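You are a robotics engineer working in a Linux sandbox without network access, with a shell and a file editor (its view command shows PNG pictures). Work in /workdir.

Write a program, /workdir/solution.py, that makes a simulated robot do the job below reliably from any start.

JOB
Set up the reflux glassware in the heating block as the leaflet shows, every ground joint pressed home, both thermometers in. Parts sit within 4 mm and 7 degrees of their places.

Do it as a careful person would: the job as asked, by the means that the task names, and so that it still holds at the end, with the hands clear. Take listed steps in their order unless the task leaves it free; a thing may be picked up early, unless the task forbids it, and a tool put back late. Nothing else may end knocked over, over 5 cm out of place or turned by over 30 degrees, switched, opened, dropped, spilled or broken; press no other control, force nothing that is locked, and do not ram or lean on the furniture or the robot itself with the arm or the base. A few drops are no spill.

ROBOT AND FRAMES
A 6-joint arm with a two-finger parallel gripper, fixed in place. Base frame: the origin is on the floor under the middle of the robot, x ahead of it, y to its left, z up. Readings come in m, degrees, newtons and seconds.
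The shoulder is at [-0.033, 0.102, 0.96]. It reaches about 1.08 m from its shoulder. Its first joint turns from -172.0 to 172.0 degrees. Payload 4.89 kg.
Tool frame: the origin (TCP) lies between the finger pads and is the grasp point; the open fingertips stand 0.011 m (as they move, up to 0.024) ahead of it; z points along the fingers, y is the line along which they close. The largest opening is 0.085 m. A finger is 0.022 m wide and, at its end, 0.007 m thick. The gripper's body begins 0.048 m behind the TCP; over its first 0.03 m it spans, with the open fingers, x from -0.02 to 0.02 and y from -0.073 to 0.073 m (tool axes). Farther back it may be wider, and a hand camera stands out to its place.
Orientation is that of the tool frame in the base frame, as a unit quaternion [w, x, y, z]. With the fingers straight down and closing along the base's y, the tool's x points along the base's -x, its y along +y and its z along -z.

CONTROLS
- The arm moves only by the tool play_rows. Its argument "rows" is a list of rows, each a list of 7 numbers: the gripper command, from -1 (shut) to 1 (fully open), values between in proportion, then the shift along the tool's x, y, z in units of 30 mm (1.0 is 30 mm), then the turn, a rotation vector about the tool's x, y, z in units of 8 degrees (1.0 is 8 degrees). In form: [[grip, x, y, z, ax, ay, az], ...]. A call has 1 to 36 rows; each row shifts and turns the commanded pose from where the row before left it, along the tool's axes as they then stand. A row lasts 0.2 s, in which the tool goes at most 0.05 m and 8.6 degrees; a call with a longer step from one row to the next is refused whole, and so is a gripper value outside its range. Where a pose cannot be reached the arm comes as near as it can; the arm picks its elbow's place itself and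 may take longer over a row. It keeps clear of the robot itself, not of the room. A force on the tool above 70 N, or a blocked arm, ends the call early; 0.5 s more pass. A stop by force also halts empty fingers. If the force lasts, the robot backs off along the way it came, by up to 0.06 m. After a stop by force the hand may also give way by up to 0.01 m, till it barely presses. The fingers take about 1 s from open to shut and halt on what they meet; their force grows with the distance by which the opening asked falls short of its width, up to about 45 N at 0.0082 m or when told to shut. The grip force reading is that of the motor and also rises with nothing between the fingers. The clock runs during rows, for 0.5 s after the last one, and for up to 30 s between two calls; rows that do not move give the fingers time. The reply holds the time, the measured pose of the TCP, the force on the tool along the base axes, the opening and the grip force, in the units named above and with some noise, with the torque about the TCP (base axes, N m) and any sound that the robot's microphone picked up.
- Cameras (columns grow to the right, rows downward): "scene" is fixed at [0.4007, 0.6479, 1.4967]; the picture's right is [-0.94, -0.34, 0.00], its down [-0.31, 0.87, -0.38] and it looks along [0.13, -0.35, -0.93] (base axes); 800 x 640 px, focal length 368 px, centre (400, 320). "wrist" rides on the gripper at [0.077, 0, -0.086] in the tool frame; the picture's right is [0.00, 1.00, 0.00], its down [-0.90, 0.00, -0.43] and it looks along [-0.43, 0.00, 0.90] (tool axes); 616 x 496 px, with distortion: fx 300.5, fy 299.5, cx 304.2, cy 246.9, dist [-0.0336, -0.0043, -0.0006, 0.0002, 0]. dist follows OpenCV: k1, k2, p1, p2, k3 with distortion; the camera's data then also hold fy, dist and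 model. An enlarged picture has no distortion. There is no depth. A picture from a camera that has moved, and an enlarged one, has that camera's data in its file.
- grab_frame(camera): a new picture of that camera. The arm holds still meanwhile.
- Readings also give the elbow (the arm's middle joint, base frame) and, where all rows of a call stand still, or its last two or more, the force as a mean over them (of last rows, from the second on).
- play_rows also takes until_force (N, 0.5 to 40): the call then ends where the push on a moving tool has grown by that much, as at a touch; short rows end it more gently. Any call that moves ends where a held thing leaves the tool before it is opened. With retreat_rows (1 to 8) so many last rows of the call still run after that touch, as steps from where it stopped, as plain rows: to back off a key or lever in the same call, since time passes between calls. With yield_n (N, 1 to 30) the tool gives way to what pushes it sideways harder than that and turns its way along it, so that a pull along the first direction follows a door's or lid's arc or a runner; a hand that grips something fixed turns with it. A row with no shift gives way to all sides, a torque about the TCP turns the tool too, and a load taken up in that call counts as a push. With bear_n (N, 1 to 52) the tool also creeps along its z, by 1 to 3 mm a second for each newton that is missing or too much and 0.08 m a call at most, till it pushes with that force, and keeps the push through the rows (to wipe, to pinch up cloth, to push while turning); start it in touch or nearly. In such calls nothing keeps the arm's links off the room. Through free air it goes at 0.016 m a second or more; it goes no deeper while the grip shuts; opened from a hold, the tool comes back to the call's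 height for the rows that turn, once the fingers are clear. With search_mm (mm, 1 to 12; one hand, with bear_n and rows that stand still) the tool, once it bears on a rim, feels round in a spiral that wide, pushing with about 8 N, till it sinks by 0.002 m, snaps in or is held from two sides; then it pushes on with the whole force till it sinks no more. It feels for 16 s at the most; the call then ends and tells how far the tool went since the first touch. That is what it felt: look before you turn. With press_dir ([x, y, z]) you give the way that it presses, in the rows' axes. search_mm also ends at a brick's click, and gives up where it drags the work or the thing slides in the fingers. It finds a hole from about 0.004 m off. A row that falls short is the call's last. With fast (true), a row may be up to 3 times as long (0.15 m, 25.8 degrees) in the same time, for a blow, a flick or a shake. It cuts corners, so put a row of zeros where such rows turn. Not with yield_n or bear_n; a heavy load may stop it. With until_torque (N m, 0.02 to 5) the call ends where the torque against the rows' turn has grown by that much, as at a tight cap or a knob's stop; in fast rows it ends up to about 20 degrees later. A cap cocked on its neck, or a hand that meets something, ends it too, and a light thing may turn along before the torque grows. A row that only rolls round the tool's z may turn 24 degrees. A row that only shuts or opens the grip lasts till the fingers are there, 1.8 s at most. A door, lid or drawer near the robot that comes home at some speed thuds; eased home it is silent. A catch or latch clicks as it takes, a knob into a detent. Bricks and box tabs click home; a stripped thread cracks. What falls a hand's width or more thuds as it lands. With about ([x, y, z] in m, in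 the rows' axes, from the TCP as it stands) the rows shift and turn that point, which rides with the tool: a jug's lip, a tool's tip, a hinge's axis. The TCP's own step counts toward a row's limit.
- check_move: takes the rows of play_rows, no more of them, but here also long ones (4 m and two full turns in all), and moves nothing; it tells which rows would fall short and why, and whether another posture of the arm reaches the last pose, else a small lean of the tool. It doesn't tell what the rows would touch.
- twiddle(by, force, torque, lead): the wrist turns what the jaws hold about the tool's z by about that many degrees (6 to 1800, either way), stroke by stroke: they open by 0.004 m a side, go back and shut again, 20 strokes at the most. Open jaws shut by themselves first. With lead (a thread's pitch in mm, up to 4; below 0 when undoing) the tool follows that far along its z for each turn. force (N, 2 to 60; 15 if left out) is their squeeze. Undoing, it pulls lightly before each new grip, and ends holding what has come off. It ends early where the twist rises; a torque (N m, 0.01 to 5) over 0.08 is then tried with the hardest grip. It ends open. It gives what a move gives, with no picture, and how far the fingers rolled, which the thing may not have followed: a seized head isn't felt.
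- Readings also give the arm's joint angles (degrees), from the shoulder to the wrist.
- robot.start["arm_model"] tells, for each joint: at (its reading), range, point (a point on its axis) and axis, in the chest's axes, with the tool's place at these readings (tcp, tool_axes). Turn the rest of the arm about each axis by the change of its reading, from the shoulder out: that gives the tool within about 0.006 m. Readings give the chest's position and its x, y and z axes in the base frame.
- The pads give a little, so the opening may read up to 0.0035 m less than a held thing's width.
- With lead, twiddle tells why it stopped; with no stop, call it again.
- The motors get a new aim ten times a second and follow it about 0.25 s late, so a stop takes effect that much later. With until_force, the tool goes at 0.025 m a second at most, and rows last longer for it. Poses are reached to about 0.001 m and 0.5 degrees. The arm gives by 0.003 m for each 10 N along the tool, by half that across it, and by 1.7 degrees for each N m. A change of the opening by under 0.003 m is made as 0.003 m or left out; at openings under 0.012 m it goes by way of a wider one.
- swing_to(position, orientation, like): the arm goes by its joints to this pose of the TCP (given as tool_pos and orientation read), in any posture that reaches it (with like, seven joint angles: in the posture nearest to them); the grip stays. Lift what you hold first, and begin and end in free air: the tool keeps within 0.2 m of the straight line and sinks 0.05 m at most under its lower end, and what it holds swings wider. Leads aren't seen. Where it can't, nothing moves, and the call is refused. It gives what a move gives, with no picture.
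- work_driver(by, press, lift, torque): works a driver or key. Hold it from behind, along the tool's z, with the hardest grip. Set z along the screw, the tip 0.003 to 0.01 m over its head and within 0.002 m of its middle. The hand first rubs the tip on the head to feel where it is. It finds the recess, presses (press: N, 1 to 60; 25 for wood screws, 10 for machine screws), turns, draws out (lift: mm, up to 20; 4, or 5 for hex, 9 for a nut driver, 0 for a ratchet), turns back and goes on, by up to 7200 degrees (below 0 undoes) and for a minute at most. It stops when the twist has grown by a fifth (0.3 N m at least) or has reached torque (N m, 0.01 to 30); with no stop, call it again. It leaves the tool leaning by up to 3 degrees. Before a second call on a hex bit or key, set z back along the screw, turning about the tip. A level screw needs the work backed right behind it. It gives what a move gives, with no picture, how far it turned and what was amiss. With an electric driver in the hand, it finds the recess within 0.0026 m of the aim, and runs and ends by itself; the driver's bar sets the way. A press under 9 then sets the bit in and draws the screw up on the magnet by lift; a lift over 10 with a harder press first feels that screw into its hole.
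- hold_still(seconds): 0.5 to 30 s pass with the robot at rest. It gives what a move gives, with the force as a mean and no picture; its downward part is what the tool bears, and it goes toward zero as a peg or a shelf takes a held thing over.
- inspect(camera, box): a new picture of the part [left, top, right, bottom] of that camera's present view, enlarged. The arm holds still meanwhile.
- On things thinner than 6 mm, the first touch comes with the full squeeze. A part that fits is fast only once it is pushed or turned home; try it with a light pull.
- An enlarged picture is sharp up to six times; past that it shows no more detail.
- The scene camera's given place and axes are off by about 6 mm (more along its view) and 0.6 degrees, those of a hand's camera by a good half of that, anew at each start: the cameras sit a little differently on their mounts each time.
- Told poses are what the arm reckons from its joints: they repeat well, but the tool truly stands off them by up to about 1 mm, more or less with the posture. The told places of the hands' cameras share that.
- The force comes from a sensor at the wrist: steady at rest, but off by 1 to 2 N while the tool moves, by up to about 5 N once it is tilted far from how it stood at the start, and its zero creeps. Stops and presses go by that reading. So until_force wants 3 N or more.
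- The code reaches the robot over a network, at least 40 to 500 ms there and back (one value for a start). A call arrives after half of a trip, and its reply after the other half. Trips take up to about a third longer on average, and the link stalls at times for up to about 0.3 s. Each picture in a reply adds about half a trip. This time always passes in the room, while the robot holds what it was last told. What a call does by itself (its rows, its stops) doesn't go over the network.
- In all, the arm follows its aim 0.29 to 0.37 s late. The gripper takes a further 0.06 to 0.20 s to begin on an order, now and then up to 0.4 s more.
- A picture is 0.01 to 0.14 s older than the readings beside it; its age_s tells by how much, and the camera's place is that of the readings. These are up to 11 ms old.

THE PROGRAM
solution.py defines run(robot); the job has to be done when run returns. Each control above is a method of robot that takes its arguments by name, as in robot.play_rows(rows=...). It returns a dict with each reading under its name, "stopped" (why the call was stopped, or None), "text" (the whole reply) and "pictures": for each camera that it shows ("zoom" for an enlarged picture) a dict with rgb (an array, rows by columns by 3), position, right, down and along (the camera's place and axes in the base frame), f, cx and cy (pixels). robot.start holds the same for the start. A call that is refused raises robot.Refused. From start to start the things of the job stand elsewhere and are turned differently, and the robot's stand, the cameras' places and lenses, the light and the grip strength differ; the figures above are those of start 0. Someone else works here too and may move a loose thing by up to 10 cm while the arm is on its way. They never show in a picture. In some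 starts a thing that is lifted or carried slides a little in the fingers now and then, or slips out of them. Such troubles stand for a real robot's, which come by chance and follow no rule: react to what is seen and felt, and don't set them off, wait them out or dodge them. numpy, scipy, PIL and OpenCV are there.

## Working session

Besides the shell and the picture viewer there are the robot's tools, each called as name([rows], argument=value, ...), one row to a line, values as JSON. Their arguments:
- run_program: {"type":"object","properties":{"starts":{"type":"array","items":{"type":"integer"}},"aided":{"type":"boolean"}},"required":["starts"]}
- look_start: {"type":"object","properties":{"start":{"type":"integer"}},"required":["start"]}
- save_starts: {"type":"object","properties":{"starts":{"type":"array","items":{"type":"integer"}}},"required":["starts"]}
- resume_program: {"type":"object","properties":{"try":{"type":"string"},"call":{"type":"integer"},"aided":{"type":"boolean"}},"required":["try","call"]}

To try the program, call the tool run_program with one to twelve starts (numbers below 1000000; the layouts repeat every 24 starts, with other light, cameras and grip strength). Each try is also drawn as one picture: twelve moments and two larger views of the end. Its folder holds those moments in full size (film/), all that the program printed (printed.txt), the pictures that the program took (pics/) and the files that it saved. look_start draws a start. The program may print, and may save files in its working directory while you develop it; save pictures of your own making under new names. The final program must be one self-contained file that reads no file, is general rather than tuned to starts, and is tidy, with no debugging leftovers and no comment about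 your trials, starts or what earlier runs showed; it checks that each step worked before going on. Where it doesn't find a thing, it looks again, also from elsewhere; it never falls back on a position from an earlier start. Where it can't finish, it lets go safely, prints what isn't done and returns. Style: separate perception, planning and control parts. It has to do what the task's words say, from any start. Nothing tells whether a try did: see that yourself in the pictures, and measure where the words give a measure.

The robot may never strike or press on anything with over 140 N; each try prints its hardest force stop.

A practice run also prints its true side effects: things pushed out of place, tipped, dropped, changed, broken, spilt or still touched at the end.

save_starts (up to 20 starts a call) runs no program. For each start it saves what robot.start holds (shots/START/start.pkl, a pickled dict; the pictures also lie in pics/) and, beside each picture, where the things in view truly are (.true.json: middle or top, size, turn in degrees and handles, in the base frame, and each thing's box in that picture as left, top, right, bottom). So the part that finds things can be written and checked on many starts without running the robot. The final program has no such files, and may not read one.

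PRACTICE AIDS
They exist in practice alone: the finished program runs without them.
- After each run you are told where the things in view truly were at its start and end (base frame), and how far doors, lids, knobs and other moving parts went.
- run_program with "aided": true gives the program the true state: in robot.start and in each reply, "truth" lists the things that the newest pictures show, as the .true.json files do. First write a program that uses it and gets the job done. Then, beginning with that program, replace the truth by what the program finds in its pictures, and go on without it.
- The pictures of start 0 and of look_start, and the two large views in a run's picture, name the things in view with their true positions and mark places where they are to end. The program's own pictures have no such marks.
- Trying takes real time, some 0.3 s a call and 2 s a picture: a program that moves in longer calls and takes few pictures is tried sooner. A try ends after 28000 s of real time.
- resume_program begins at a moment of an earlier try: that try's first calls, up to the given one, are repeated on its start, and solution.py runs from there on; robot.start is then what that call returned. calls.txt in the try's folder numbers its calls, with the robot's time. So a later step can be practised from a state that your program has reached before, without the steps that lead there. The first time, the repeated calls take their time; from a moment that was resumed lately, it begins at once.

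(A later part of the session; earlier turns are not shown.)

```bash
cd /workdir && ls && wc -l src/* && cat src/a_head.py src/b_shapes.py
```

```text
cal.pkl
cal2.pkl
dev1.py
dev10.py
dev11.py
dev12.py
dev13.py
dev14.py
dev15.py
dev2.py
dev3.py
dev4.py
dev5.py
dev6.py
dev7.py
dev8.py
dev9.py
devlib.py
dims.py
exp1.py
exp2.py
exp3.py
exp_common.py
lib0.py
mkexp.py
mont.py
o.txt
o1.txt
o2.txt
ortho.py
pics
runs
shots
solution.py
src
start0
v
   85 src/a_head.py
  231 src/b_shapes.py
  213 src/c_vision.py
  297 src/d_find.py
  375 src/e_plan.py
   93 src/f_control.py
 1294 total
"""Sets up the reflux glassware in the heating block, in the order of the leaflet.

The file has five parts: the shapes of the things, perception, planning, control and the job.
Lengths are in metres and angles in radians unless a name or a comment says otherwise.
"""
from dataclasses import dataclass, field
from itertools import combinations, product

import cv2
import numpy as np
from scipy.spatial.transform import Rotation

MM = 0.001
DEG = np.pi / 180
UP = np.array([0.0, 0.0, 1.0])


def unit(v):
    v = np.asarray(v, float)
    return v / np.maximum(np.linalg.norm(v, axis=-1, keepdims=True), 1e-12)


def turn(vector):
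    """Rotation matrix of a rotation vector."""
    return cv2.Rodrigues(np.asarray(vector, float))[0]


def turn_vector(matrix):
    return Rotation.from_matrix(matrix).as_rotvec()


def level(heading):
    """Horizontal unit vector."""
    return np.array([np.cos(heading), np.sin(heading), 0.0])


def heading_of(v):
    return float(np.arctan2(v[1], v[0]))


def wrap(angle):
    return (angle + np.pi) % (2 * np.pi) - np.pi


def angle_between(a, b):
    return float(np.arccos(np.clip(unit(a) @ unit(b), -1, 1)))


@dataclass(frozen=True)
class Pose:
    """A rigid frame: axes R (columns) and origin p."""
    R: np.ndarray
    p: np.ndarray

    def __matmul__(self, other):
        return Pose(self.R @ other.R, self.R @ other.p + self.p)

    def inverse(self):
        return Pose(self.R.T, -self.R.T @ self.p)

    def to_world(self, points):
        return np.asarray(points) @ self.R.T + self.p

    def to_local(self, points):
        return (np.asarray(points) - self.p) @ self.R

    def shifted(self, by):
        return Pose(self.R, self.p + by)

    def turned(self, vector, about):
        Q = turn(vector)
        return Pose(Q @ self.R, Q @ (self.p - about) + about)

    @property
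    def axis(self):
        return self.R[:, 2]


IDENTITY = Pose(np.eye(3), np.zeros(3))


def upright(position, heading=0.0):
    return Pose(turn(UP * heading), np.asarray(position, float))


# ======================================================================================
# Shapes. A part's origin is the middle of its lower end and z is its axis. Tables are in mm.
# ======================================================================================

class Shape:
    """Edges and outline of a thing, as the cameras see them."""

    def __init__(self):
        self.cones = []      # (start, end, start radius, end radius): give the outline
        self.rings = []      # (middle, radius): circular edges round z
        self.lines = []      # (start, end): straight edges
        self.drums = []      # (x, low z, high z, radius): hide what lies behind them
        self.boxes = []      # (low corner, high corner): hide what lies behind them
        self._samples = {}

    def lathe(self, profile, edges=(), x=0.0):
        """A turned body with (z, radius) profile; circular edges at the steps and as listed."""
        profile = np.array(profile, float) * MM
        for (z0, r0), (z1, r1) in zip(profile, profile[1:]):
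            if z1 > z0:
                self.cones.append((np.array([x * MM, 0, z0]), np.array([x * MM, 0, z1]), r0, r1))
                self.drums.append((x * MM, z0, z1, min(r0, r1)))
        for z, r in edges:
            self.ring((x, 0, z), r)
        return self

    def tube(self, path, radius):
        path = np.array(path, float) * MM
        self.cones += [(a, b, radius * MM, radius * MM) for a, b in zip(path, path[1:])]
        return self

    def ring(self, middle, radius):
        self.rings.append((np.array(middle, float) * MM, radius * MM))
        return self

    def outline(self, corners):
        corners = np.array(corners, float) * MM
        self.lines += list(zip(corners, corners[1:]))
        return self

    def slab(self, length, width, height):
        x, y = length / 2, width / 2
        self.boxes.append((np.array([-x, -y, 0]) * MM, np.array([x, y, height]) * MM))
        return self.outline([(x, y, height), (-x, y, height), (-x, -y, height),
                             (x, -y, height), (x, y, height)])

    def _sampled(self, step):
        """Points on the fixed edges with their tangents, and points on the cones' axes."""
        if step not in self._samples:
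            def spread(length):
                n = max(1, round(length / step))
                return ((np.arange(n) + 0.5) / n)[:, None]
            fixed, spine = [np.zeros((0, 6))], [np.zeros((0, 8))]
            for a, b in self.lines:
                t = spread(np.linalg.norm(b - a))
                fixed.append(np.c_[a + t * (b - a), unit(b - a) + 0 * t])
            for middle, r in self.rings:
                w = 2 * np.pi * spread(max(2 * np.pi * r, 10 * step))
                fixed.append(np.c_[middle + r * np.c_[np.cos(w), np.sin(w), 0 * w],
                                   -np.sin(w), np.cos(w), 0 * w])
            for a, b, r0, r1 in self.cones:
                length = np.linalg.norm(b - a)
                t = spread(length)
                spine.append(np.c_[a + t * (b - a), unit(b - a) + 0 * t, r0 + t * (r1 - r0),
                                   (r1 - r0) / length + 0 * t])
            self._samples[step] = np.vstack(fixed), np.vstack(spine)
        return self._samples[step]

    def contour(self, eye, step):
        """Edge points and tangents that can be seen from the eye, all in the shape's frame."""
        fixed, spine = self._sampled(step)
        points, tangents = [fixed[:, :3]], [fixed[:, 3:]]
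        if len(spine):
            middle, axis, r, slope = spine[:, :3], spine[:, 3:6], spine[:, 6:7], spine[:, 7:]
            sight = eye - middle
            ahead = (sight * axis).sum(1, keepdims=True)
            across = sight - ahead * axis
            cos = (r + slope * ahead) / np.maximum(np.linalg.norm(across, axis=1, keepdims=True), 1e-9)
            seen = np.abs(cos[:, 0]) < 0.9
            toward = unit(across)
            side = np.cross(axis, toward) * np.sqrt(np.maximum(1 - cos ** 2, 0))
            for radial in (cos * toward + side, cos * toward - side):
                points.append((middle + r * radial)[seen])
                tangents.append((axis + slope * radial)[seen])
        points, tangents = np.vstack(points), np.vstack(tangents)
        seen = ~self.hides(points, eye)
        return points[seen], tangents[seen]

    def hides(self, points, eye, skin=0.3 * MM):
        """Which points the shape's own body hides from the eye."""
        ray = eye - points
        ray = np.where(np.abs(ray) < 1e-9, 1e-9, ray)
        hidden = np.zeros(len(points), bool)
        if self.drums:
            x, z0, z1, r = np.array(self.drums).T[:, :, None]
            px, py = points[:, 0] - x, points[:, 1]
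            a = ray[:, 0] ** 2 + ray[:, 1] ** 2
            b = (px * ray[:, 0] + py * ray[:, 1]) / a
            root = b * b - (px * px + py * py - (r - skin) ** 2) / a
            half = np.sqrt(np.maximum(root, 0))
            ta, tb = (z0 + skin - points[:, 2]) / ray[:, 2], (z1 - skin - points[:, 2]) / ray[:, 2]
            enter = np.maximum(np.maximum(-b - half, np.minimum(ta, tb)), 0)
            leave = np.minimum(np.minimum(-b + half, np.maximum(ta, tb)), 1)
            hidden |= (enter < leave).any(0)
        for low, high in self.boxes:
            ta, tb = (low + skin - points) / ray, (high - skin - points) / ray
            hidden |= np.maximum(np.minimum(ta, tb).max(1), 0) < np.minimum(np.maximum(ta, tb).min(1), 1)
        return hidden


class Group:
    """Things that move as one. Each hides the others; what lies below the floor is hidden too."""

    def __init__(self, members, floor=-np.inf):
        self.members = [(SHAPES[name], pose) for name, pose in members]
        self.floor = floor

    def contour(self, eye, step):
        found = []
        for shape, pose in self.members:
            points, tangents = shape.contour(pose.to_local(eye), step)
            points, tangents = pose.to_world(points), tangents @ pose.R.T
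            seen = points[:, 2] > self.floor
            for other, place in self.members:
                if other is not shape:
                    seen &= ~other.hides(place.to_local(points), place.to_local(eye))
            found.append(np.c_[points, tangents][seen])
        return np.hsplit(np.vstack(found), 2)


JOINT = 20 * MM                        # length of a ground joint
CONE = [(1, 6.2), (20, 7.25)]          # its inner half
COLLAR = [(20, 9.8), (23, 9.8)]
COLLAR_EDGES = [(0, 5.4), (20, 9.8), (23, 9.8)]


def socket(top):
    return [(top - 22.5, 8.6), (top, 9.65)]


def socket_edges(top):
    return [(top, 9.65), (top, 7.5), (top - 22.5, 8.6)]


SHAPES = {
    'vial': Shape().lathe([(1, 14), (50, 14), (50, 8.6), (58, 8.6), (80, 9.65)], [(0.4, 13.65), (80, 9.7), (80, 7.45)]),
    'dial': Shape().lathe([(0, 0.6), (0.6, 0.88), (1.2, 1.16), (1.8, 1.44), (2.4, 1.72), (3, 2), (62, 2), (62, 16), (73, 16), (74, 15)],
                          [(62, 16), (74, 15)]),
    'head': Shape().lathe(CONE + COLLAR + [(23, 6.5), (48, 6.5), (54, 8.6)] + socket(76.5),
                          COLLAR_EDGES + socket_edges(76.5))
                   .lathe([(50, 5), (60, 5)] + socket(82.5), socket_edges(82.5), x=42)
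                   .tube([(7, 0, 34.5), (35, 0, 41), (39.5, 0, 44), (42, 0, 50)], 5),
    'adapter': Shape().lathe(CONE + COLLAR + [(23, 11), (40, 11)],
                             [(0, 5.4), (20, 9.8), (23, 11), (40, 11)]),
    'stem': Shape().lathe([(0, 3), (132, 3), (132, 6.9), (144, 6.9), (144, 3), (175, 3)],
                          [(131.8, 6.9), (144.1, 6.9), (175.2, 2.8)]),
    'condenser': Shape().lathe(CONE + COLLAR + [(23, 6), (26.4, 6), (26.4, 13), (87.7, 13), (87.7, 6), (92.5, 6)] + socket(115),
                               COLLAR_EDGES + [(26.4, 13), (87.7, 13)] + socket_edges(115)),
    'tube': Shape().lathe(CONE + COLLAR + [(23, 5.85), (31, 10.5), (64.5, 10.5), (71, 4.8), (78.3, 4.8)],
                          COLLAR_EDGES + [(28.2, 8.85), (58.3, 10.2), (78.3, 4.7)]),
    'block': Shape().slab(130.3, 85.3, 38).ring((0, 0, 38), 14.3).ring((-48, 0, 38), 2.7)
                    .ring((44, 20, 38), 8.8).ring((44, -20, 38), 8.8),
    'block top': Shape().slab(130.3, 85.3, 38),
    'low rack': Shape().slab(170, 60, 34),
    'high rack': Shape().slab(190, 60, 50),
    'leaflet': Shape().outline([(-210, -66, 90), (-210, -96, 0), (210, -96, 0), (210, -66, 90)]),
}


@dataclass(frozen=True)
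class Part:
    """What handling needs to know of a part, in mm."""
    title: str
    bulk: tuple        # cylinders (x, low z, high z, radius) that enclose it
    holds: tuple       # (x, low z, high z, width) of the stretches to grip it by; the first to mount it
    floor: float       # the fingers stay above this z while it is mounted
    carrier: str       # what it is mounted in
    mouth: tuple       # where that thing's opening is, in that thing's frame
    depth: float       # how far it goes in
    ground: bool       # whether it has a ground joint, which has to be pressed home
    clear: float       # the share of its edges that a close view usually shows
    rests: tuple       # (tilt in degrees, turn about its axis in degrees, height of its origin) on the bench

    @property
    def length(self):
        return max(high for _, _, high, _ in self.bulk) * MM

    @property
    def middle(self):
        return np.array([max(x for x, _, _, _ in self.bulk) * MM / 2, 0.0, self.length / 2])

    @property
    def grip(self):
        return np.array([0.0, 0.0, sum(self.holds[0][1:3]) * MM / 2])


PARTS = {
    'vial': Part('reaction vial', ((0, 0, 55, 14), (0, 55, 80, 9.7)), ((0, 24, 50, 28),), 35,
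                 'block', (0, 0, 38), 30, False, 0.7, ((0, 0, 0), (90, 90, 14), (180, 0, 80))),
    'dial': Part('dial thermometer', ((0, 0, 62, 2), (0, 62, 74, 16)), ((0, 62, 74, 32), (0, 25, 45, 4)), 45,
                 'block', (-48, 0, 38), 30, False, 0.7, ((77, 90, 1.7), (91.6, 90, 17.8), (180, 0, 74))),
    'head': Part('two-necked head', ((0, 0, 20, 7.3), (0, 20, 23, 9.8), (0, 23, 54, 7), (0, 54, 76.5, 9.7),
                                     (42, 60, 82.5, 9.7), (42, 42, 60, 5), (12, 30, 41, 6), (22, 33, 43, 6),
                                     (32, 35, 46, 6)),
                 ((0, 56, 76, 19), (42, 62, 82, 19), (0, 4, 23, 19.6)), 50,
                 'vial', (0, 0, 80), 20, True, 0.4, ((90, 90, 9.5), (90, -90, 9.5))),
    'adapter': Part('thermometer adapter', ((0, 0, 20, 7.3), (0, 20, 40, 11)), ((0, 23, 40, 22),), 16,
                    'head', (0, 0, 76.5), 20, True, 0.65, ((90, 90, 11.1), (180, 0, 40))),
    'stem': Part('stem thermometer', ((0, 0, 175, 3), (0, 132, 144, 7)), ((0, 132, 144, 14),), 134,
                 'adapter', (0, 0, 40), 132, False, 0.75, ((88.3, 90, 3),)),
    'condenser': Part('air condenser', ((0, 0, 23, 7.3), (0, 20, 26, 9.8), (0, 26, 88, 13), (0, 88, 115, 9.7)),
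                      ((0, 60, 88, 26),), 56, 'head', (42, 0, 82.5), 20, True, 0.7, ((90, 90, 13), (180, 0, 115))),
    'tube': Part('drying tube', ((0, 0, 20, 7.3), (0, 20, 68, 10.5), (0, 68, 78.5, 4.8)), ((0, 33, 63, 21),), 25,
                 'condenser', (0, 0, 115), 20, True, 0.45, ((90, 90, 10.5),)),
}
# Weights of a pixel's tint that sum to over 1 where it has the part's colour.
COLOURS = {'adapter': (0, -5), 'tube': (3.5, 0), 'stem': (1.5, 3), 'condenser': (-5, 0)}
RACKS = {'condenser': ('low rack', 13.7 * MM), 'stem': ('high rack', 3 * MM)}    # with the height of the part's origin

# Boxes (low corner, high corner) that enclose the furniture of the bench; the high rack has a peg.
FURNITURE = {
    'block': [((-65, -42.5, 0), (65, 42.5, 38))],
    'low rack': [((-85, -30, 0), (85, 30, 34))],
    'high rack': [((-95, -30, 0), (95, 30, 50)), ((-38, -16, 50), (38, 16, 76))],
    'unseen': [((0, -600, 0), (800, 600, 190)), ((280, -600, 0), (800, 600, 270))],
}
LEAFLET = np.array([210, 96, 265]) * MM      # half its width, half its depth and its height; a tent


BENCH_HEADING = 45 * DEG                     # the way in which the bench lies from the robot
BENCH_HEIGHT, BENCH_WIDTH = 0.74, 1.2
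```

```bash
cd /workdir && cat src/c_vision.py
```

```text
# ======================================================================================
# Perception
# ======================================================================================

class View:
    """An undistorted picture with the place of its camera."""

    def __init__(self, picture, mount):
        self.rgb = picture['rgb']
        self.f = float(picture['f'])
        self.middle = np.array([picture['cx'], picture['cy']]) - 0.5
        self.size = np.array(self.rgb.shape[1::-1])
        u, _, vt = np.linalg.svd(np.c_[picture['right'], picture['down'], picture['along']])
        self.told = Pose(u @ vt, np.array(picture['position'], float))
        self.camera = self.told @ mount
        self.heeded = np.ones(self.rgb.shape[:2], np.float32)
        self._cache = {}

    def project(self, points):
        v = self.camera.to_local(points)
        return self.middle + self.f * v[..., :2] / np.maximum(v[..., 2:], 1e-3)

    def holds(self, pixels, margin=3):
        return ((pixels > margin) & (pixels < self.size - 1 - margin)).all(-1)

    def scale(self, point):
        """Pixels per metre at that point."""
        return self.f / max(self.camera.to_local(point)[2], 0.02)

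    def contour(self, shape, pose, step):
        """World points of the shape's visible edges, their pixels and their normals in the picture."""
        points, tangents = shape.contour(pose.to_local(self.camera.p), step)
        points = pose.to_world(points)
        pixels = self.project(points)
        along = unit(self.project(points + 1e-4 * tangents @ pose.R.T) - pixels)
        return points, pixels, np.c_[along[:, 1], -along[:, 0]]

    def blurred(self, sigma):
        key = 'blurred', round(2 * np.log2(sigma))
        if key not in self._cache:
            tone = np.sqrt(self.rgb.astype(np.float32) + 8)
            self._cache[key] = cv2.GaussianBlur(tone, (0, 0), 2 ** (key[1] / 2))
        return self._cache[key]

    def grain(self):
        """Per pixel, the direction of fine edges as a doubled angle; 1 long where one is clear."""
        if 'grain' not in self._cache:
            fine = self.blurred(0.7) - self.blurred(2.8)
            gx = cv2.Sobel(fine, cv2.CV_32F, 1, 0)
            gy = cv2.Sobel(fine, cv2.CV_32F, 0, 1)
            xx, yy, xy = (cv2.GaussianBlur(t.sum(2), (0, 0), 1.0) for t in (gx * gx, gy * gy, gx * gy))
            floor = GRAIN_FLOOR * np.percentile(xx + yy, 40) + 1e-3
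            self._cache['grain'] = np.dstack([xx - yy, 2 * xy]) / (xx + yy + floor)[..., None]
        return self._cache['grain']

    def tint(self):
        """Per pixel, red against blue and green against both, as logarithms."""
        if 'tint' not in self._cache:
            r, g, b = np.moveaxis(2 * np.log(self.blurred(2.0)), 2, 0)
            self._cache['tint'] = np.dstack([r - b, g - (r + b) / 2])
        return self._cache['tint']

    def blind_to(self, hulls):
        """From now on, searches pass over what lies in front of or behind these sets of points."""
        self.heeded = np.ones(self.rgb.shape[:2], np.float32)
        for points in hulls:
            if self.camera.to_local(points)[:, 2].min() > 0.01:
                corners = np.clip(self.project(points), -20000, 20000).astype(np.int32)
                cv2.fillConvexPoly(self.heeded, cv2.convexHull(corners), 0)
        self._cache = {key: value for key, value in self._cache.items() if key[0] != 'field'}

    def field(self, sigma, signed):
        """What searches match: the grain, or if signed the way to the brighter side; then what is heeded."""
        key = 'field', round(2 * np.log2(sigma)), signed
        if key not in self._cache:
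            sigma = 2 ** (key[1] / 2)
            if signed:
                tone = np.log(self.blurred(sigma).sum(2))
                slope = np.dstack(np.gradient(tone)[::-1]) * sigma
                values = slope / (np.linalg.norm(slope, axis=2, keepdims=True) + 0.04) * self.heeded[..., None]
            else:
                values = cv2.GaussianBlur(self.grain() * self.heeded[..., None], (0, 0), sigma)
            self._cache[key] = np.dstack([values, self.heeded]).astype(np.float32)
        return self._cache[key]


GRAIN_FLOOR = 4.0


def sample(image, pixels):
    """Image values at a (rows, columns, 2) array of pixels; 0 outside."""
    return cv2.remap(image, np.asarray(pixels, np.float32), None, cv2.INTER_LINEAR)


def doubled(normals):
    return np.c_[normals[:, 0] ** 2 - normals[:, 1] ** 2, 2 * normals[:, 0] * normals[:, 1]]


def nearest_edges(view, pixels, normals, reach):
    """For each contour pixel, the offset along its normal to the likeliest edge, and a weight."""
    image = view.blurred(max(0.7, reach / 6))
    step = max(0.5, reach / 10)
    offsets = np.arange(-round(reach / step) - 2, round(reach / step) + 3) * step
    line = pixels[:, None] + offsets[None, :, None] * normals[:, None]
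    beside = (normals[:, ::-1] * [-1, 1])[:, None] * max(1.5, reach / 5)
    profile = sum(sample(image, line + k * beside) for k in (-1, 0, 1))
    slope = np.linalg.norm(profile[:, 2:] - profile[:, :-2], axis=2)
    offsets, line = offsets[1:-1], line[:, 1:-1]
    agrees = np.clip((sample(view.grain(), line) * doubled(normals)[:, None]).sum(2), 0, 1)
    peak = (slope[:, 1:-1] >= slope[:, :-2]) & (slope[:, 1:-1] > slope[:, 2:])
    merit = np.sqrt(slope) * agrees * np.exp(-(offsets / reach) ** 2)
    best = np.argmax(merit[:, 1:-1] * peak, 1) + 1
    rows = np.arange(len(best))
    a, b, c = slope[rows, best - 1], slope[rows, best], slope[rows, best + 1]
    offset = offsets[best] + step * np.clip((a - c) / (2 * (a - 2 * b + c) - 1e-6), -0.5, 0.5)
    return offset, agrees[rows, best] * peak[rows, best - 1] * view.holds(pixels, reach + 3)


def edge_equations(view, shape, pose, reach, step):
    """Contour points, the way each moves its edge (px per m), the edge's offset (px) and a weight."""
    points, pixels, normals = view.contour(shape, pose, step)
    inside = view.holds(pixels)
    if not inside.any():
        return np.zeros((0, 3)), np.zeros((0, 3)), np.zeros(0), np.zeros(0)
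    points, pixels, normals = points[inside], pixels[inside], normals[inside]
    reach = max(reach * view.scale(points.mean(0)), 1.5)
    offset, weight = nearest_edges(view, pixels, normals, reach)
    v = view.camera.to_local(points)
    way = np.c_[normals, -(normals * v[:, :2]).sum(1) / v[:, 2]] * (view.f / v[:, 2:])
    spread = reach / 2.5
    return points, way @ view.camera.R.T, offset, weight / (1 + (offset / spread) ** 2) / spread ** 2


def fit(views, shape, pose, freedom, axes=np.eye(3), pivot=None, reaches=(2.5, 1.8, 1.2, 0.8, 0.6, 0.5, 0.5)):
    """Moves the pose till the shape's edges lie on those of the pictures.

    freedom: how far the pose may be off, as three shifts along and three turns about the axes.
    """
    freedom = np.maximum(np.asarray(freedom, float), 1e-7)
    pivot = np.zeros(3) if pivot is None else pivot
    moved = np.zeros(6)
    for reach in np.repeat(reaches, 2):
        about = pose.to_world(pivot)
        normal, pull = np.diag(1 / freedom ** 2), -moved / freedom ** 2
        for view in views:
            points, way, offset, weight = edge_equations(view, shape, pose, reach * MM, 1.5 * MM)
            rows = np.c_[way @ axes, np.cross(points - about, way) @ axes]
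            normal += rows.T @ (rows * weight[:, None])
            pull += rows.T @ (offset * weight)
        step = np.linalg.solve(normal, pull)
        pose = pose.turned(axes @ step[3:], about).shifted(axes @ step[:3])
        moved += step
    return pose


def support(views, shape, pose):
    """The share of the shape's edges that the pictures show where they should be."""
    values = []
    for view in views:
        _, pixels, normals = view.contour(shape, pose, 1.5 * MM)
        inside = view.holds(pixels)
        if inside.any():
            values.append((sample(view.grain(), pixels[None, inside])[0] * doubled(normals[inside])).sum(1))
    return float(np.concatenate(values).mean()) if values else 0.0


def sweep(views, shape, poses, shifts, tolerance, step=4 * MM, signed=False):
    """Edge support of every pose at every shift: an array of poses by shifts.

    signed: only outlines count that are brighter inside than outside.
    """
    scores = np.zeros((len(poses), len(shifts)), np.float32)
    counts = np.zeros_like(scores)
    whole = np.ones((len(poses), 1), np.float32)
    for view in views:
        values = view.field(max(0.7, tolerance * view.scale(poses[0].p)), signed)
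        moves = (shifts @ view.camera.R).astype(np.float32)
        for i, pose in enumerate(poses):
            points, _, normals = view.contour(shape, pose, step)
            if not len(points):
                continue
            v = view.camera.to_local(points).astype(np.float32)
            zoom = np.float32(view.f) / np.maximum(v[:, 2] + moves[:, 2:], np.float32(1e-3))
            seen = cv2.remap(values, (v[:, 0] + moves[:, :1]) * zoom + np.float32(view.middle[0]),
                             (v[:, 1] + moves[:, 1:2]) * zoom + np.float32(view.middle[1]), cv2.INTER_NEAREST)
            wanted = (normals if signed else doubled(normals)).astype(np.float32)
            scores[i] += seen[..., 0] @ wanted[:, 0] + seen[..., 1] @ wanted[:, 1]
            counts[i] += seen[..., 2].sum(1)
            whole[i] = max(whole[i], len(points))
    return scores / np.maximum(counts, 0.85 * whole)


def calibrate(views, shape, pose):
    """Finds how the hand camera truly sits on its mount, from several views of one level thing."""
    freedom = np.r_[[20 * MM] * 3, 1e-7, 1e-7, 5 * DEG, [4 * MM] * 3, [0.4 * DEG] * 3]
    moved = np.zeros(12)
    for reach in np.repeat((8, 6, 4, 2.5, 1.5, 1.0, 0.7, 0.6), 3):
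        normal, pull = np.diag(1 / freedom ** 2), -moved / freedom ** 2
        for view in views:
            points, way, offset, weight = edge_equations(view, shape, pose, reach * MM, 3 * MM)
            eye = view.camera
            rows = np.c_[way, np.cross(points - pose.p, way), -way @ eye.R, -np.cross(points - eye.p, way) @ eye.R]
            normal += rows.T @ (rows * weight[:, None])
            pull += rows.T @ (offset * weight)
        step = np.linalg.solve(normal, pull)
        moved += step
        pose = pose.turned(step[3:6], pose.p).shifted(step[:3])
        mount = Pose(turn(moved[9:]), moved[6:9].copy())
        for view in views:
            view.camera = view.told @ mount
    return mount, pose
```

```bash
cd /workdir && cat src/d_find.py
```

```text
def grid(frame, xs, ys):
    """Points of a level grid in that frame."""
    x, y = np.meshgrid(xs, ys, indexing='ij')
    return frame.to_world(np.c_[x.ravel(), y.ravel(), np.zeros(x.size)])


def patch_of_cells(point, height, radius, step):
    span = np.arange(-radius, radius + step / 2, step)
    return grid(upright([*point[:2], height]), span, span)


def mosaic(views, points, plane):
    """plane(view) at the points, as the mean over the views that show them; 0 where none does."""
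    total, count = np.zeros(len(points)), np.zeros(len(points))
    for view in views:
        pixels = view.project(points)
        inside = view.holds(pixels)
        if inside.any():
            column, row = np.rint(pixels[inside]).astype(int).T
            total[inside] += plane(view)[row, column]
            count += inside
    return total / np.maximum(count, 1)


def hulls(name, pose, margin):
    """Sets of points whose convex hulls cover a thing."""
    def box(low, high):
        return np.array(np.meshgrid(*np.c_[np.array(low) - margin, np.array(high) + margin])).reshape(3, -1).T
    if name == 'leaflet':
        width, depth, height = LEAFLET
        sets = [np.r_[box((-width, -depth, 0), (width, depth, 0)), box((-width, 0, height), (width, 0, height))]]
    elif name in FURNITURE:
        sets = [box(np.array(low) * MM, np.array(high) * MM) for low, high in FURNITURE[name]]
    else:
        ring = np.array([level(w) for w in np.arange(12) * np.pi / 6])
        sets = [np.r_[ring * (r + margin) + [x, 0, low - margin], ring * (r + margin) + [x, 0, high + margin]]
                for x, low, high, r in np.array(PARTS[name].bulk) * MM]
    return [pose.to_world(points) for points in sets]


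def pass_over(views, things, margin=4 * MM):
    """Makes searches in these views pass over things that are known already."""
    known = [points for name, pose in things.items() for points in hulls(name, pose, margin)]
    for view in views:
        view.blind_to(known)


def scan(views, shape, poses, cells, tolerance, step, signed=False, each=1):
    """Tries the poses, given at the origin, on every cell: (score, pose), best first.

    Each patch of cells gives its best poses that differ in their direction.
    """
    _, patches = np.unique(np.floor((cells[:, :2] - cells[:, :2].min(0, initial=9)) / 0.09), axis=0, return_inverse=True)
    axes = np.array([pose.axis for pose in poses])
    found = []
    for patch in range(patches.max(initial=-1) + 1):
        points = cells[patches.ravel() == patch]
        middle = points.mean(0)
        near = [view for view in views if view.holds(view.project(middle), -0.09 * view.scale(middle))]
        scores = sweep(near, shape, [pose.shifted(middle) for pose in poses], points - middle, tolerance, step, signed)
        for _ in range(min(each, len(poses))):
            i, j = np.unravel_index(scores.argmax(), scores.shape)
            found.append((float(scores[i, j]), poses[i].shifted(points[j])))
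            scores[axes @ axes[i] > np.cos(30 * DEG)] = -1
    return sorted(found, key=lambda entry: -entry[0])


def fit_level(views, shape, pose, reaches, pivot=None):
    """A fit that only slides and turns the thing on the bench."""
    return fit(views, shape, pose, [10 * MM, 10 * MM, 0, 0, 0, 10 * DEG], pivot=pivot, reaches=reaches)


def assign(options, apart):
    """One (score, pose) for each thing, so that no two claim the same place and the scores sum highest."""
    def merit(choice):
        middles = [pose.to_world(PARTS[name].middle if name in PARTS else np.zeros(3))[:2]
                   for name, (_, pose) in zip(options, choice)]
        return sum(score for score, _ in choice) - sum(np.linalg.norm(a - b) < apart for a, b in combinations(middles, 2))
    return dict(zip(options, max(product(*options.values()), key=merit)))


# ---- the bench and its furniture

def find_rim(views, frame, middle, outward, length):
    """How far from the middle the first long line lies that runs across the outward way: (score, distance)."""
    half = np.cross(UP, outward) * length / 2 / MM
    steps = np.arange(0.1, 0.72, 0.002)
    scores = sweep(views, Shape().outline([half, -half]), [frame @ upright(middle)],
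                   steps[:, None] * (frame.R @ outward), 1.5 * MM, 10 * MM)[0]
    return scores.max(), steps[np.argmax(scores >= 0.8 * scores.max())]


def find_bench(views, frame, things):
    """Corrects the frame in the middle of the bench's front edge by the rims that are seen."""
    pass_over(views, things, 10 * MM)
    score, front = find_rim(views, frame, [0.25, 0, 0], np.array([-1, 0, 0]), 0.9)
    ahead = 0.25 - front if score > 0.4 else 0.0
    score, side, sign = max((*find_rim(views, frame, [0.27, 0, 0], np.array([0, sign, 0]), 0.4), sign) for sign in (1, -1))
    return frame @ upright([ahead, sign * (side - BENCH_WIDTH / 2) if score > 0.2 else 0.0, 0])


def find_furniture(views, name, cells, count=1):
    """Likely poses of the block, a rack or the leaflet, best first: (score, pose)."""
    headings = np.arange(0, 180, 5) * DEG
    if name == 'leaflet':
        headings = np.arange(-135, -44, 3) * DEG + BENCH_HEADING
    outline = SHAPES['block top' if name == 'block' else name]
    found = []
    for score, pose in scan(views, outline, [upright([0, 0, 0], way) for way in headings], cells, 3 * MM, 12 * MM, True):
        if len(found) < count and all(np.linalg.norm(pose.p - other.p) > 0.1 for _, other in found):
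            pose = fit_level(views, outline, pose, (7, 5, 3, 2))
            if name == 'block':
                both = [fit_level(views, SHAPES[name], pose.turned(UP * way, pose.p), (2, 1.5)) for way in (0, np.pi)]
                pose = max(both, key=lambda pose: support(views, SHAPES[name], pose))
            found.append((score, pose))
    return found


def find_all_furniture(views, frame):
    """The leaflet, the block and the racks, as far as they are seen."""
    things = {}
    near = grid(frame, np.arange(0.03, 0.52, 0.006), np.arange(-0.56, 0.56, 0.006))
    far = grid(frame, np.arange(0.38, 0.72, 0.006), np.arange(-0.48, 0.48, 0.006))
    for name, cells in (('leaflet', far), ('block', near)):
        pass_over(views, things)
        score, pose = find_furniture(views, name, cells)[0]
        if score > 0.45:
            things[name] = pose
    pass_over(views, things)
    racks = {rack: find_furniture(views, rack, near, 3) for rack, _ in RACKS.values()}
    for name, (rack, _) in RACKS.items():
        racks[rack] = [(score + max(0.0, find_in_rack(views, name, pose)[0] - 0.5), pose) for score, pose in racks[rack]]
    return things | {rack: pose for rack, (score, pose) in assign(racks, 0.08).items() if score > 0.35}


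# ---- loose parts

def resting(name, rest, heading=0.0):
    """The pose of a part that rests on a level top, with its middle over the origin."""
    tilt, roll, height = rest
    R = turn(UP * heading) @ turn([0, tilt * DEG, 0]) @ turn(UP * roll * DEG)
    return Pose(R, -R @ PARTS[name].middle * [1, 1, 0] + UP * height * MM)


def cluttered(views, points):
    """Near which points the views show edges that belong to no known thing."""
    def density(view):
        sharp = (np.linalg.norm(view.grain(), axis=2) > 0.6) * view.heeded
        size = int(24 * MM * view.scale(points.mean(0))) | 1
        return cv2.blur(sharp, (size, size))
    return mosaic(views, points, density) > 0.06


def coloured(views, name, points):
    """Near which points the views show the colour of the part."""
    grey = np.median([np.median(view.tint()[::8, ::8], (0, 1)) for view in views], 0)

    def near(view):
        size = int(20 * MM * view.scale(points.mean(0))) | 1
        strong = ((view.tint() - grey) @ COLOURS[name] > 1) * view.heeded
        return cv2.dilate(strong, np.ones((size, size), np.uint8))
    return mosaic(views, points, near) > 0


def in_rack(name):
    """What can be seen of a part that stands in its rack."""
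    rack, height = RACKS[name]
    return Group([(name, IDENTITY)], floor=FURNITURE[rack][0][1][2] * MM - height)


def find_in_rack(views, name, rack):
    """Where a part stands in that rack: (how surely, pose). About 1 is a usual sighting."""
    holes = grid(rack, np.arange(-0.075, 0.076, 0.002), np.arange(-0.012, 0.013, 0.002))
    pass_over(views, {})
    shape = in_rack(name)
    pose = scan(views, shape, [upright(UP * RACKS[name][1])], holes, 1.5 * MM, 3 * MM)[0][1]
    pose = fit(views, shape, pose, [3 * MM, 3 * MM, 0, 1 * DEG, 1 * DEG, 0], reaches=(2.5, 1.8, 1.2))
    return support(views, shape, pose) / PARTS[name].clear, pose


def find_on_bench(views, name, cells, things, count=4, by_colour=True):
    """Likely poses of a part whose middle is over one of the cells, best first: (how surely, pose)."""
    part, shape = PARTS[name], SHAPES[name]
    pass_over(views, things, 3 * MM)
    found = []
    for rest in part.rests:
        middles = cells + resting(name, rest).to_world(part.middle)
        likely = cluttered(views, middles)
        if by_colour and name in COLOURS:
            likely &= coloured(views, name, middles)
        headings = np.arange(0, 360, 5 if part.length < 0.1 else 3) * DEG if rest[0] % 180 else [0.0]
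        found += scan(views, shape, [resting(name, rest, way) for way in headings], cells[likely], 1.2 * MM, 4 * MM, each=2)
    fitted = []
    for _, pose in sorted(found, key=lambda entry: -entry[0])[:2 * count]:
        pose = fit_level(views, shape, pose, (2.5, 1.8, 1.2, 0.8), part.middle)
        fitted.append((float(sweep(views, shape, [pose], np.zeros((1, 3)), 0, 1.5 * MM)[0, 0]) / part.clear, pose))
    return sorted(fitted, key=lambda entry: -entry[0])[:count]


def refine(views, name, pose, height):
    """The exact pose of a loose part, from close views: (how surely in the worst view, pose)."""
    part, shape = PARTS[name], SHAPES[name]
    if name in RACKS and pose.axis[2] > 0.9:
        shape = in_rack(name)
        pose = fit(views, shape, pose, [3 * MM, 3 * MM, 0.03 * MM, 1 * DEG, 1 * DEG, 0], pivot=part.grip)
    else:
        pose = fit(views, shape, pose, [3 * MM] * 3 + [3 * DEG] * 3, pivot=part.middle)
        middle = pose.to_world(part.middle)
        for rest in part.rests:
            flat = resting(name, rest, heading_of(pose.axis)).shifted([*middle[:2], height])
            askew = angle_between(flat.axis, pose.axis) + (name == 'head') * angle_between(flat.R[:, 0], pose.R[:, 0])
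            if askew < 5 * DEG and abs(flat.to_world(part.middle)[2] - middle[2]) < 3 * MM:
                pose = fit(views, shape, flat, [3 * MM, 3 * MM, 0.03 * MM, 0, 0, 3 * DEG], pivot=part.middle,
                           reaches=(1.2, 0.8, 0.6, 0.5))
                break
    return min(support([view], shape, pose) for view in views) / part.clear, pose


# ---- parts in the hand and in their places

def find_in_hand(views, name, tool, held, touch=None, missed=()):
    """The pose in the tool frame of a gripped part, which may have slid between the pads: (how surely, pose).

    touch: a plane (normal, offset) in the tool frame on which the part's end was felt to lie.
    missed: places in the tool frame where its end has turned out not to be.
    """
    part, shape = PARTS[name], SHAPES[name]

    def centred(pose):
        return fit(views, shape, pose, [0, 1 * MM, 0, 0.3 * DEG, 0, 0.3 * DEG], tool.R, part.grip, (1.5, 1, 0.7, 0.5))
    pose, step = centred(tool @ held), 0.7 * MM
    grip, hinge = pose.to_world(part.grip), tool.R[:, 1]
    turns = np.arange(-40, 41) * step / part.grip[2]
    turns = turns[np.abs(turns) < 16 * DEG]
    span = np.arange(-16, 17) * step
    slides = np.array([x * tool.R[:, 0] + z * tool.R[:, 2] for x in span for z in span])
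    poses = [pose.turned(hinge * angle, grip) for angle in turns]
    scores = sweep(views, shape, poses, slides, 0.35 * MM, 2 * MM) / part.clear
    slid = (slides ** 2).sum(1)[None] / MM ** 2 + (turns[:, None] / DEG) ** 2
    odds = np.exp((scores - scores.max()) / SHARPNESS) * (np.exp(-slid / 0.6) + SLID / (1 + slid / 25) ** 2)
    ends = tool.to_local(np.array([option.p for option in poses])[:, None] + slides)
    if touch is not None:
        odds *= np.exp(-((ends @ touch[0] - touch[1]) / (1.1 * MM)) ** 2) + 1e-4
    sideways = ends @ np.cross(held.axis, [0, 1, 0])
    for end in missed:
        odds *= 1.01 - np.exp(-((sideways - end @ np.cross(held.axis, [0, 1, 0])) / (1.6 * MM)) ** 4)
    best = np.unravel_index(odds.argmax(), odds.shape)
    near = odds * (np.linalg.norm(ends - ends[best], axis=2) < 1.5 * MM)
    near /= near.sum()
    pose = centred(pose.turned(hinge * (near.sum(1) @ turns), grip).shifted(near.sum(0) @ slides))
    return support(views, shape, pose) / part.clear, tool.inverse() @ pose


SHARPNESS, SLID = 0.03, 0.002


def stack_of(names):
    """The poses of these mounted parts in the frame of the vial, whose x points to the side neck."""
    poses = {'vial': IDENTITY}
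    for name in names:
        part = PARTS[name]
        if part.carrier in poses:
            poses[name] = poses[part.carrier] @ upright((np.array(part.mouth) - UP * part.depth) * MM)
    return poses


def find_stack(views, names, vial):
    """The pose of the vial, which can lean and turn in the block with all that it carries."""
    shape = Group(stack_of(names).items(), floor=PARTS['vial'].depth * MM)
    pivot = np.array([0, 0, 15 * MM])
    about = vial.to_world(pivot)
    pass_over(views, {})
    span = np.arange(-1.5, 1.6, 0.5) * DEG
    searches = [[(x, y, 0) for x in span for y in span]]
    if 'head' in names:
        searches = 2 * ([[vial.axis * angle for angle in np.arange(-30, 31, 2) * DEG]] + searches)
    for turns in searches:
        options = [vial.turned(vector, about) for vector in turns]
        vial = options[int(sweep(views, shape, options, np.zeros((1, 3)), 1.2 * MM, 3 * MM).argmax())]
    return fit(views, shape, vial, [0.3 * MM, 0.3 * MM, 0.1 * MM, 1 * DEG, 1 * DEG, 3 * DEG * ('head' in names)],
               pivot=pivot, reaches=(1.8, 1.2, 0.8, 0.6, 0.5))


def find_in_seat(views, name, seat):
    """A part that should be in this seat: (how surely, how far it stands proud, pose)."""
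    part = PARTS[name]
    shape = Group([(name, IDENTITY)], floor=part.depth * MM)
    pass_over(views, {})
    rises = np.arange(-2 * MM, min(part.depth * MM, 0.03), 0.7 * MM)
    sides = np.arange(-3, 3.1, 1) * MM if name in ('dial', 'stem') else np.array([-0.7, 0, 0.7]) * MM
    shifts = np.array([(x, y, z) for x in sides for y in sides for z in rises])
    scores = sweep(views, shape, [seat], shifts, 0.5 * MM, 1.5 * MM)[0] - 0.03 * (np.abs(shifts[:, 2]) > 1.5 * MM)
    pose = fit(views, shape, seat.shifted(shifts[scores.argmax()]), [1 * MM] * 3 + [1 * DEG] * 3,
               pivot=np.array([0, 0, (part.depth * MM + part.length) / 2]), reaches=(1.2, 0.8, 0.6, 0.5))
    return support(views, shape, pose) / part.clear, float((pose.p - seat.p) @ seat.axis), pose
```

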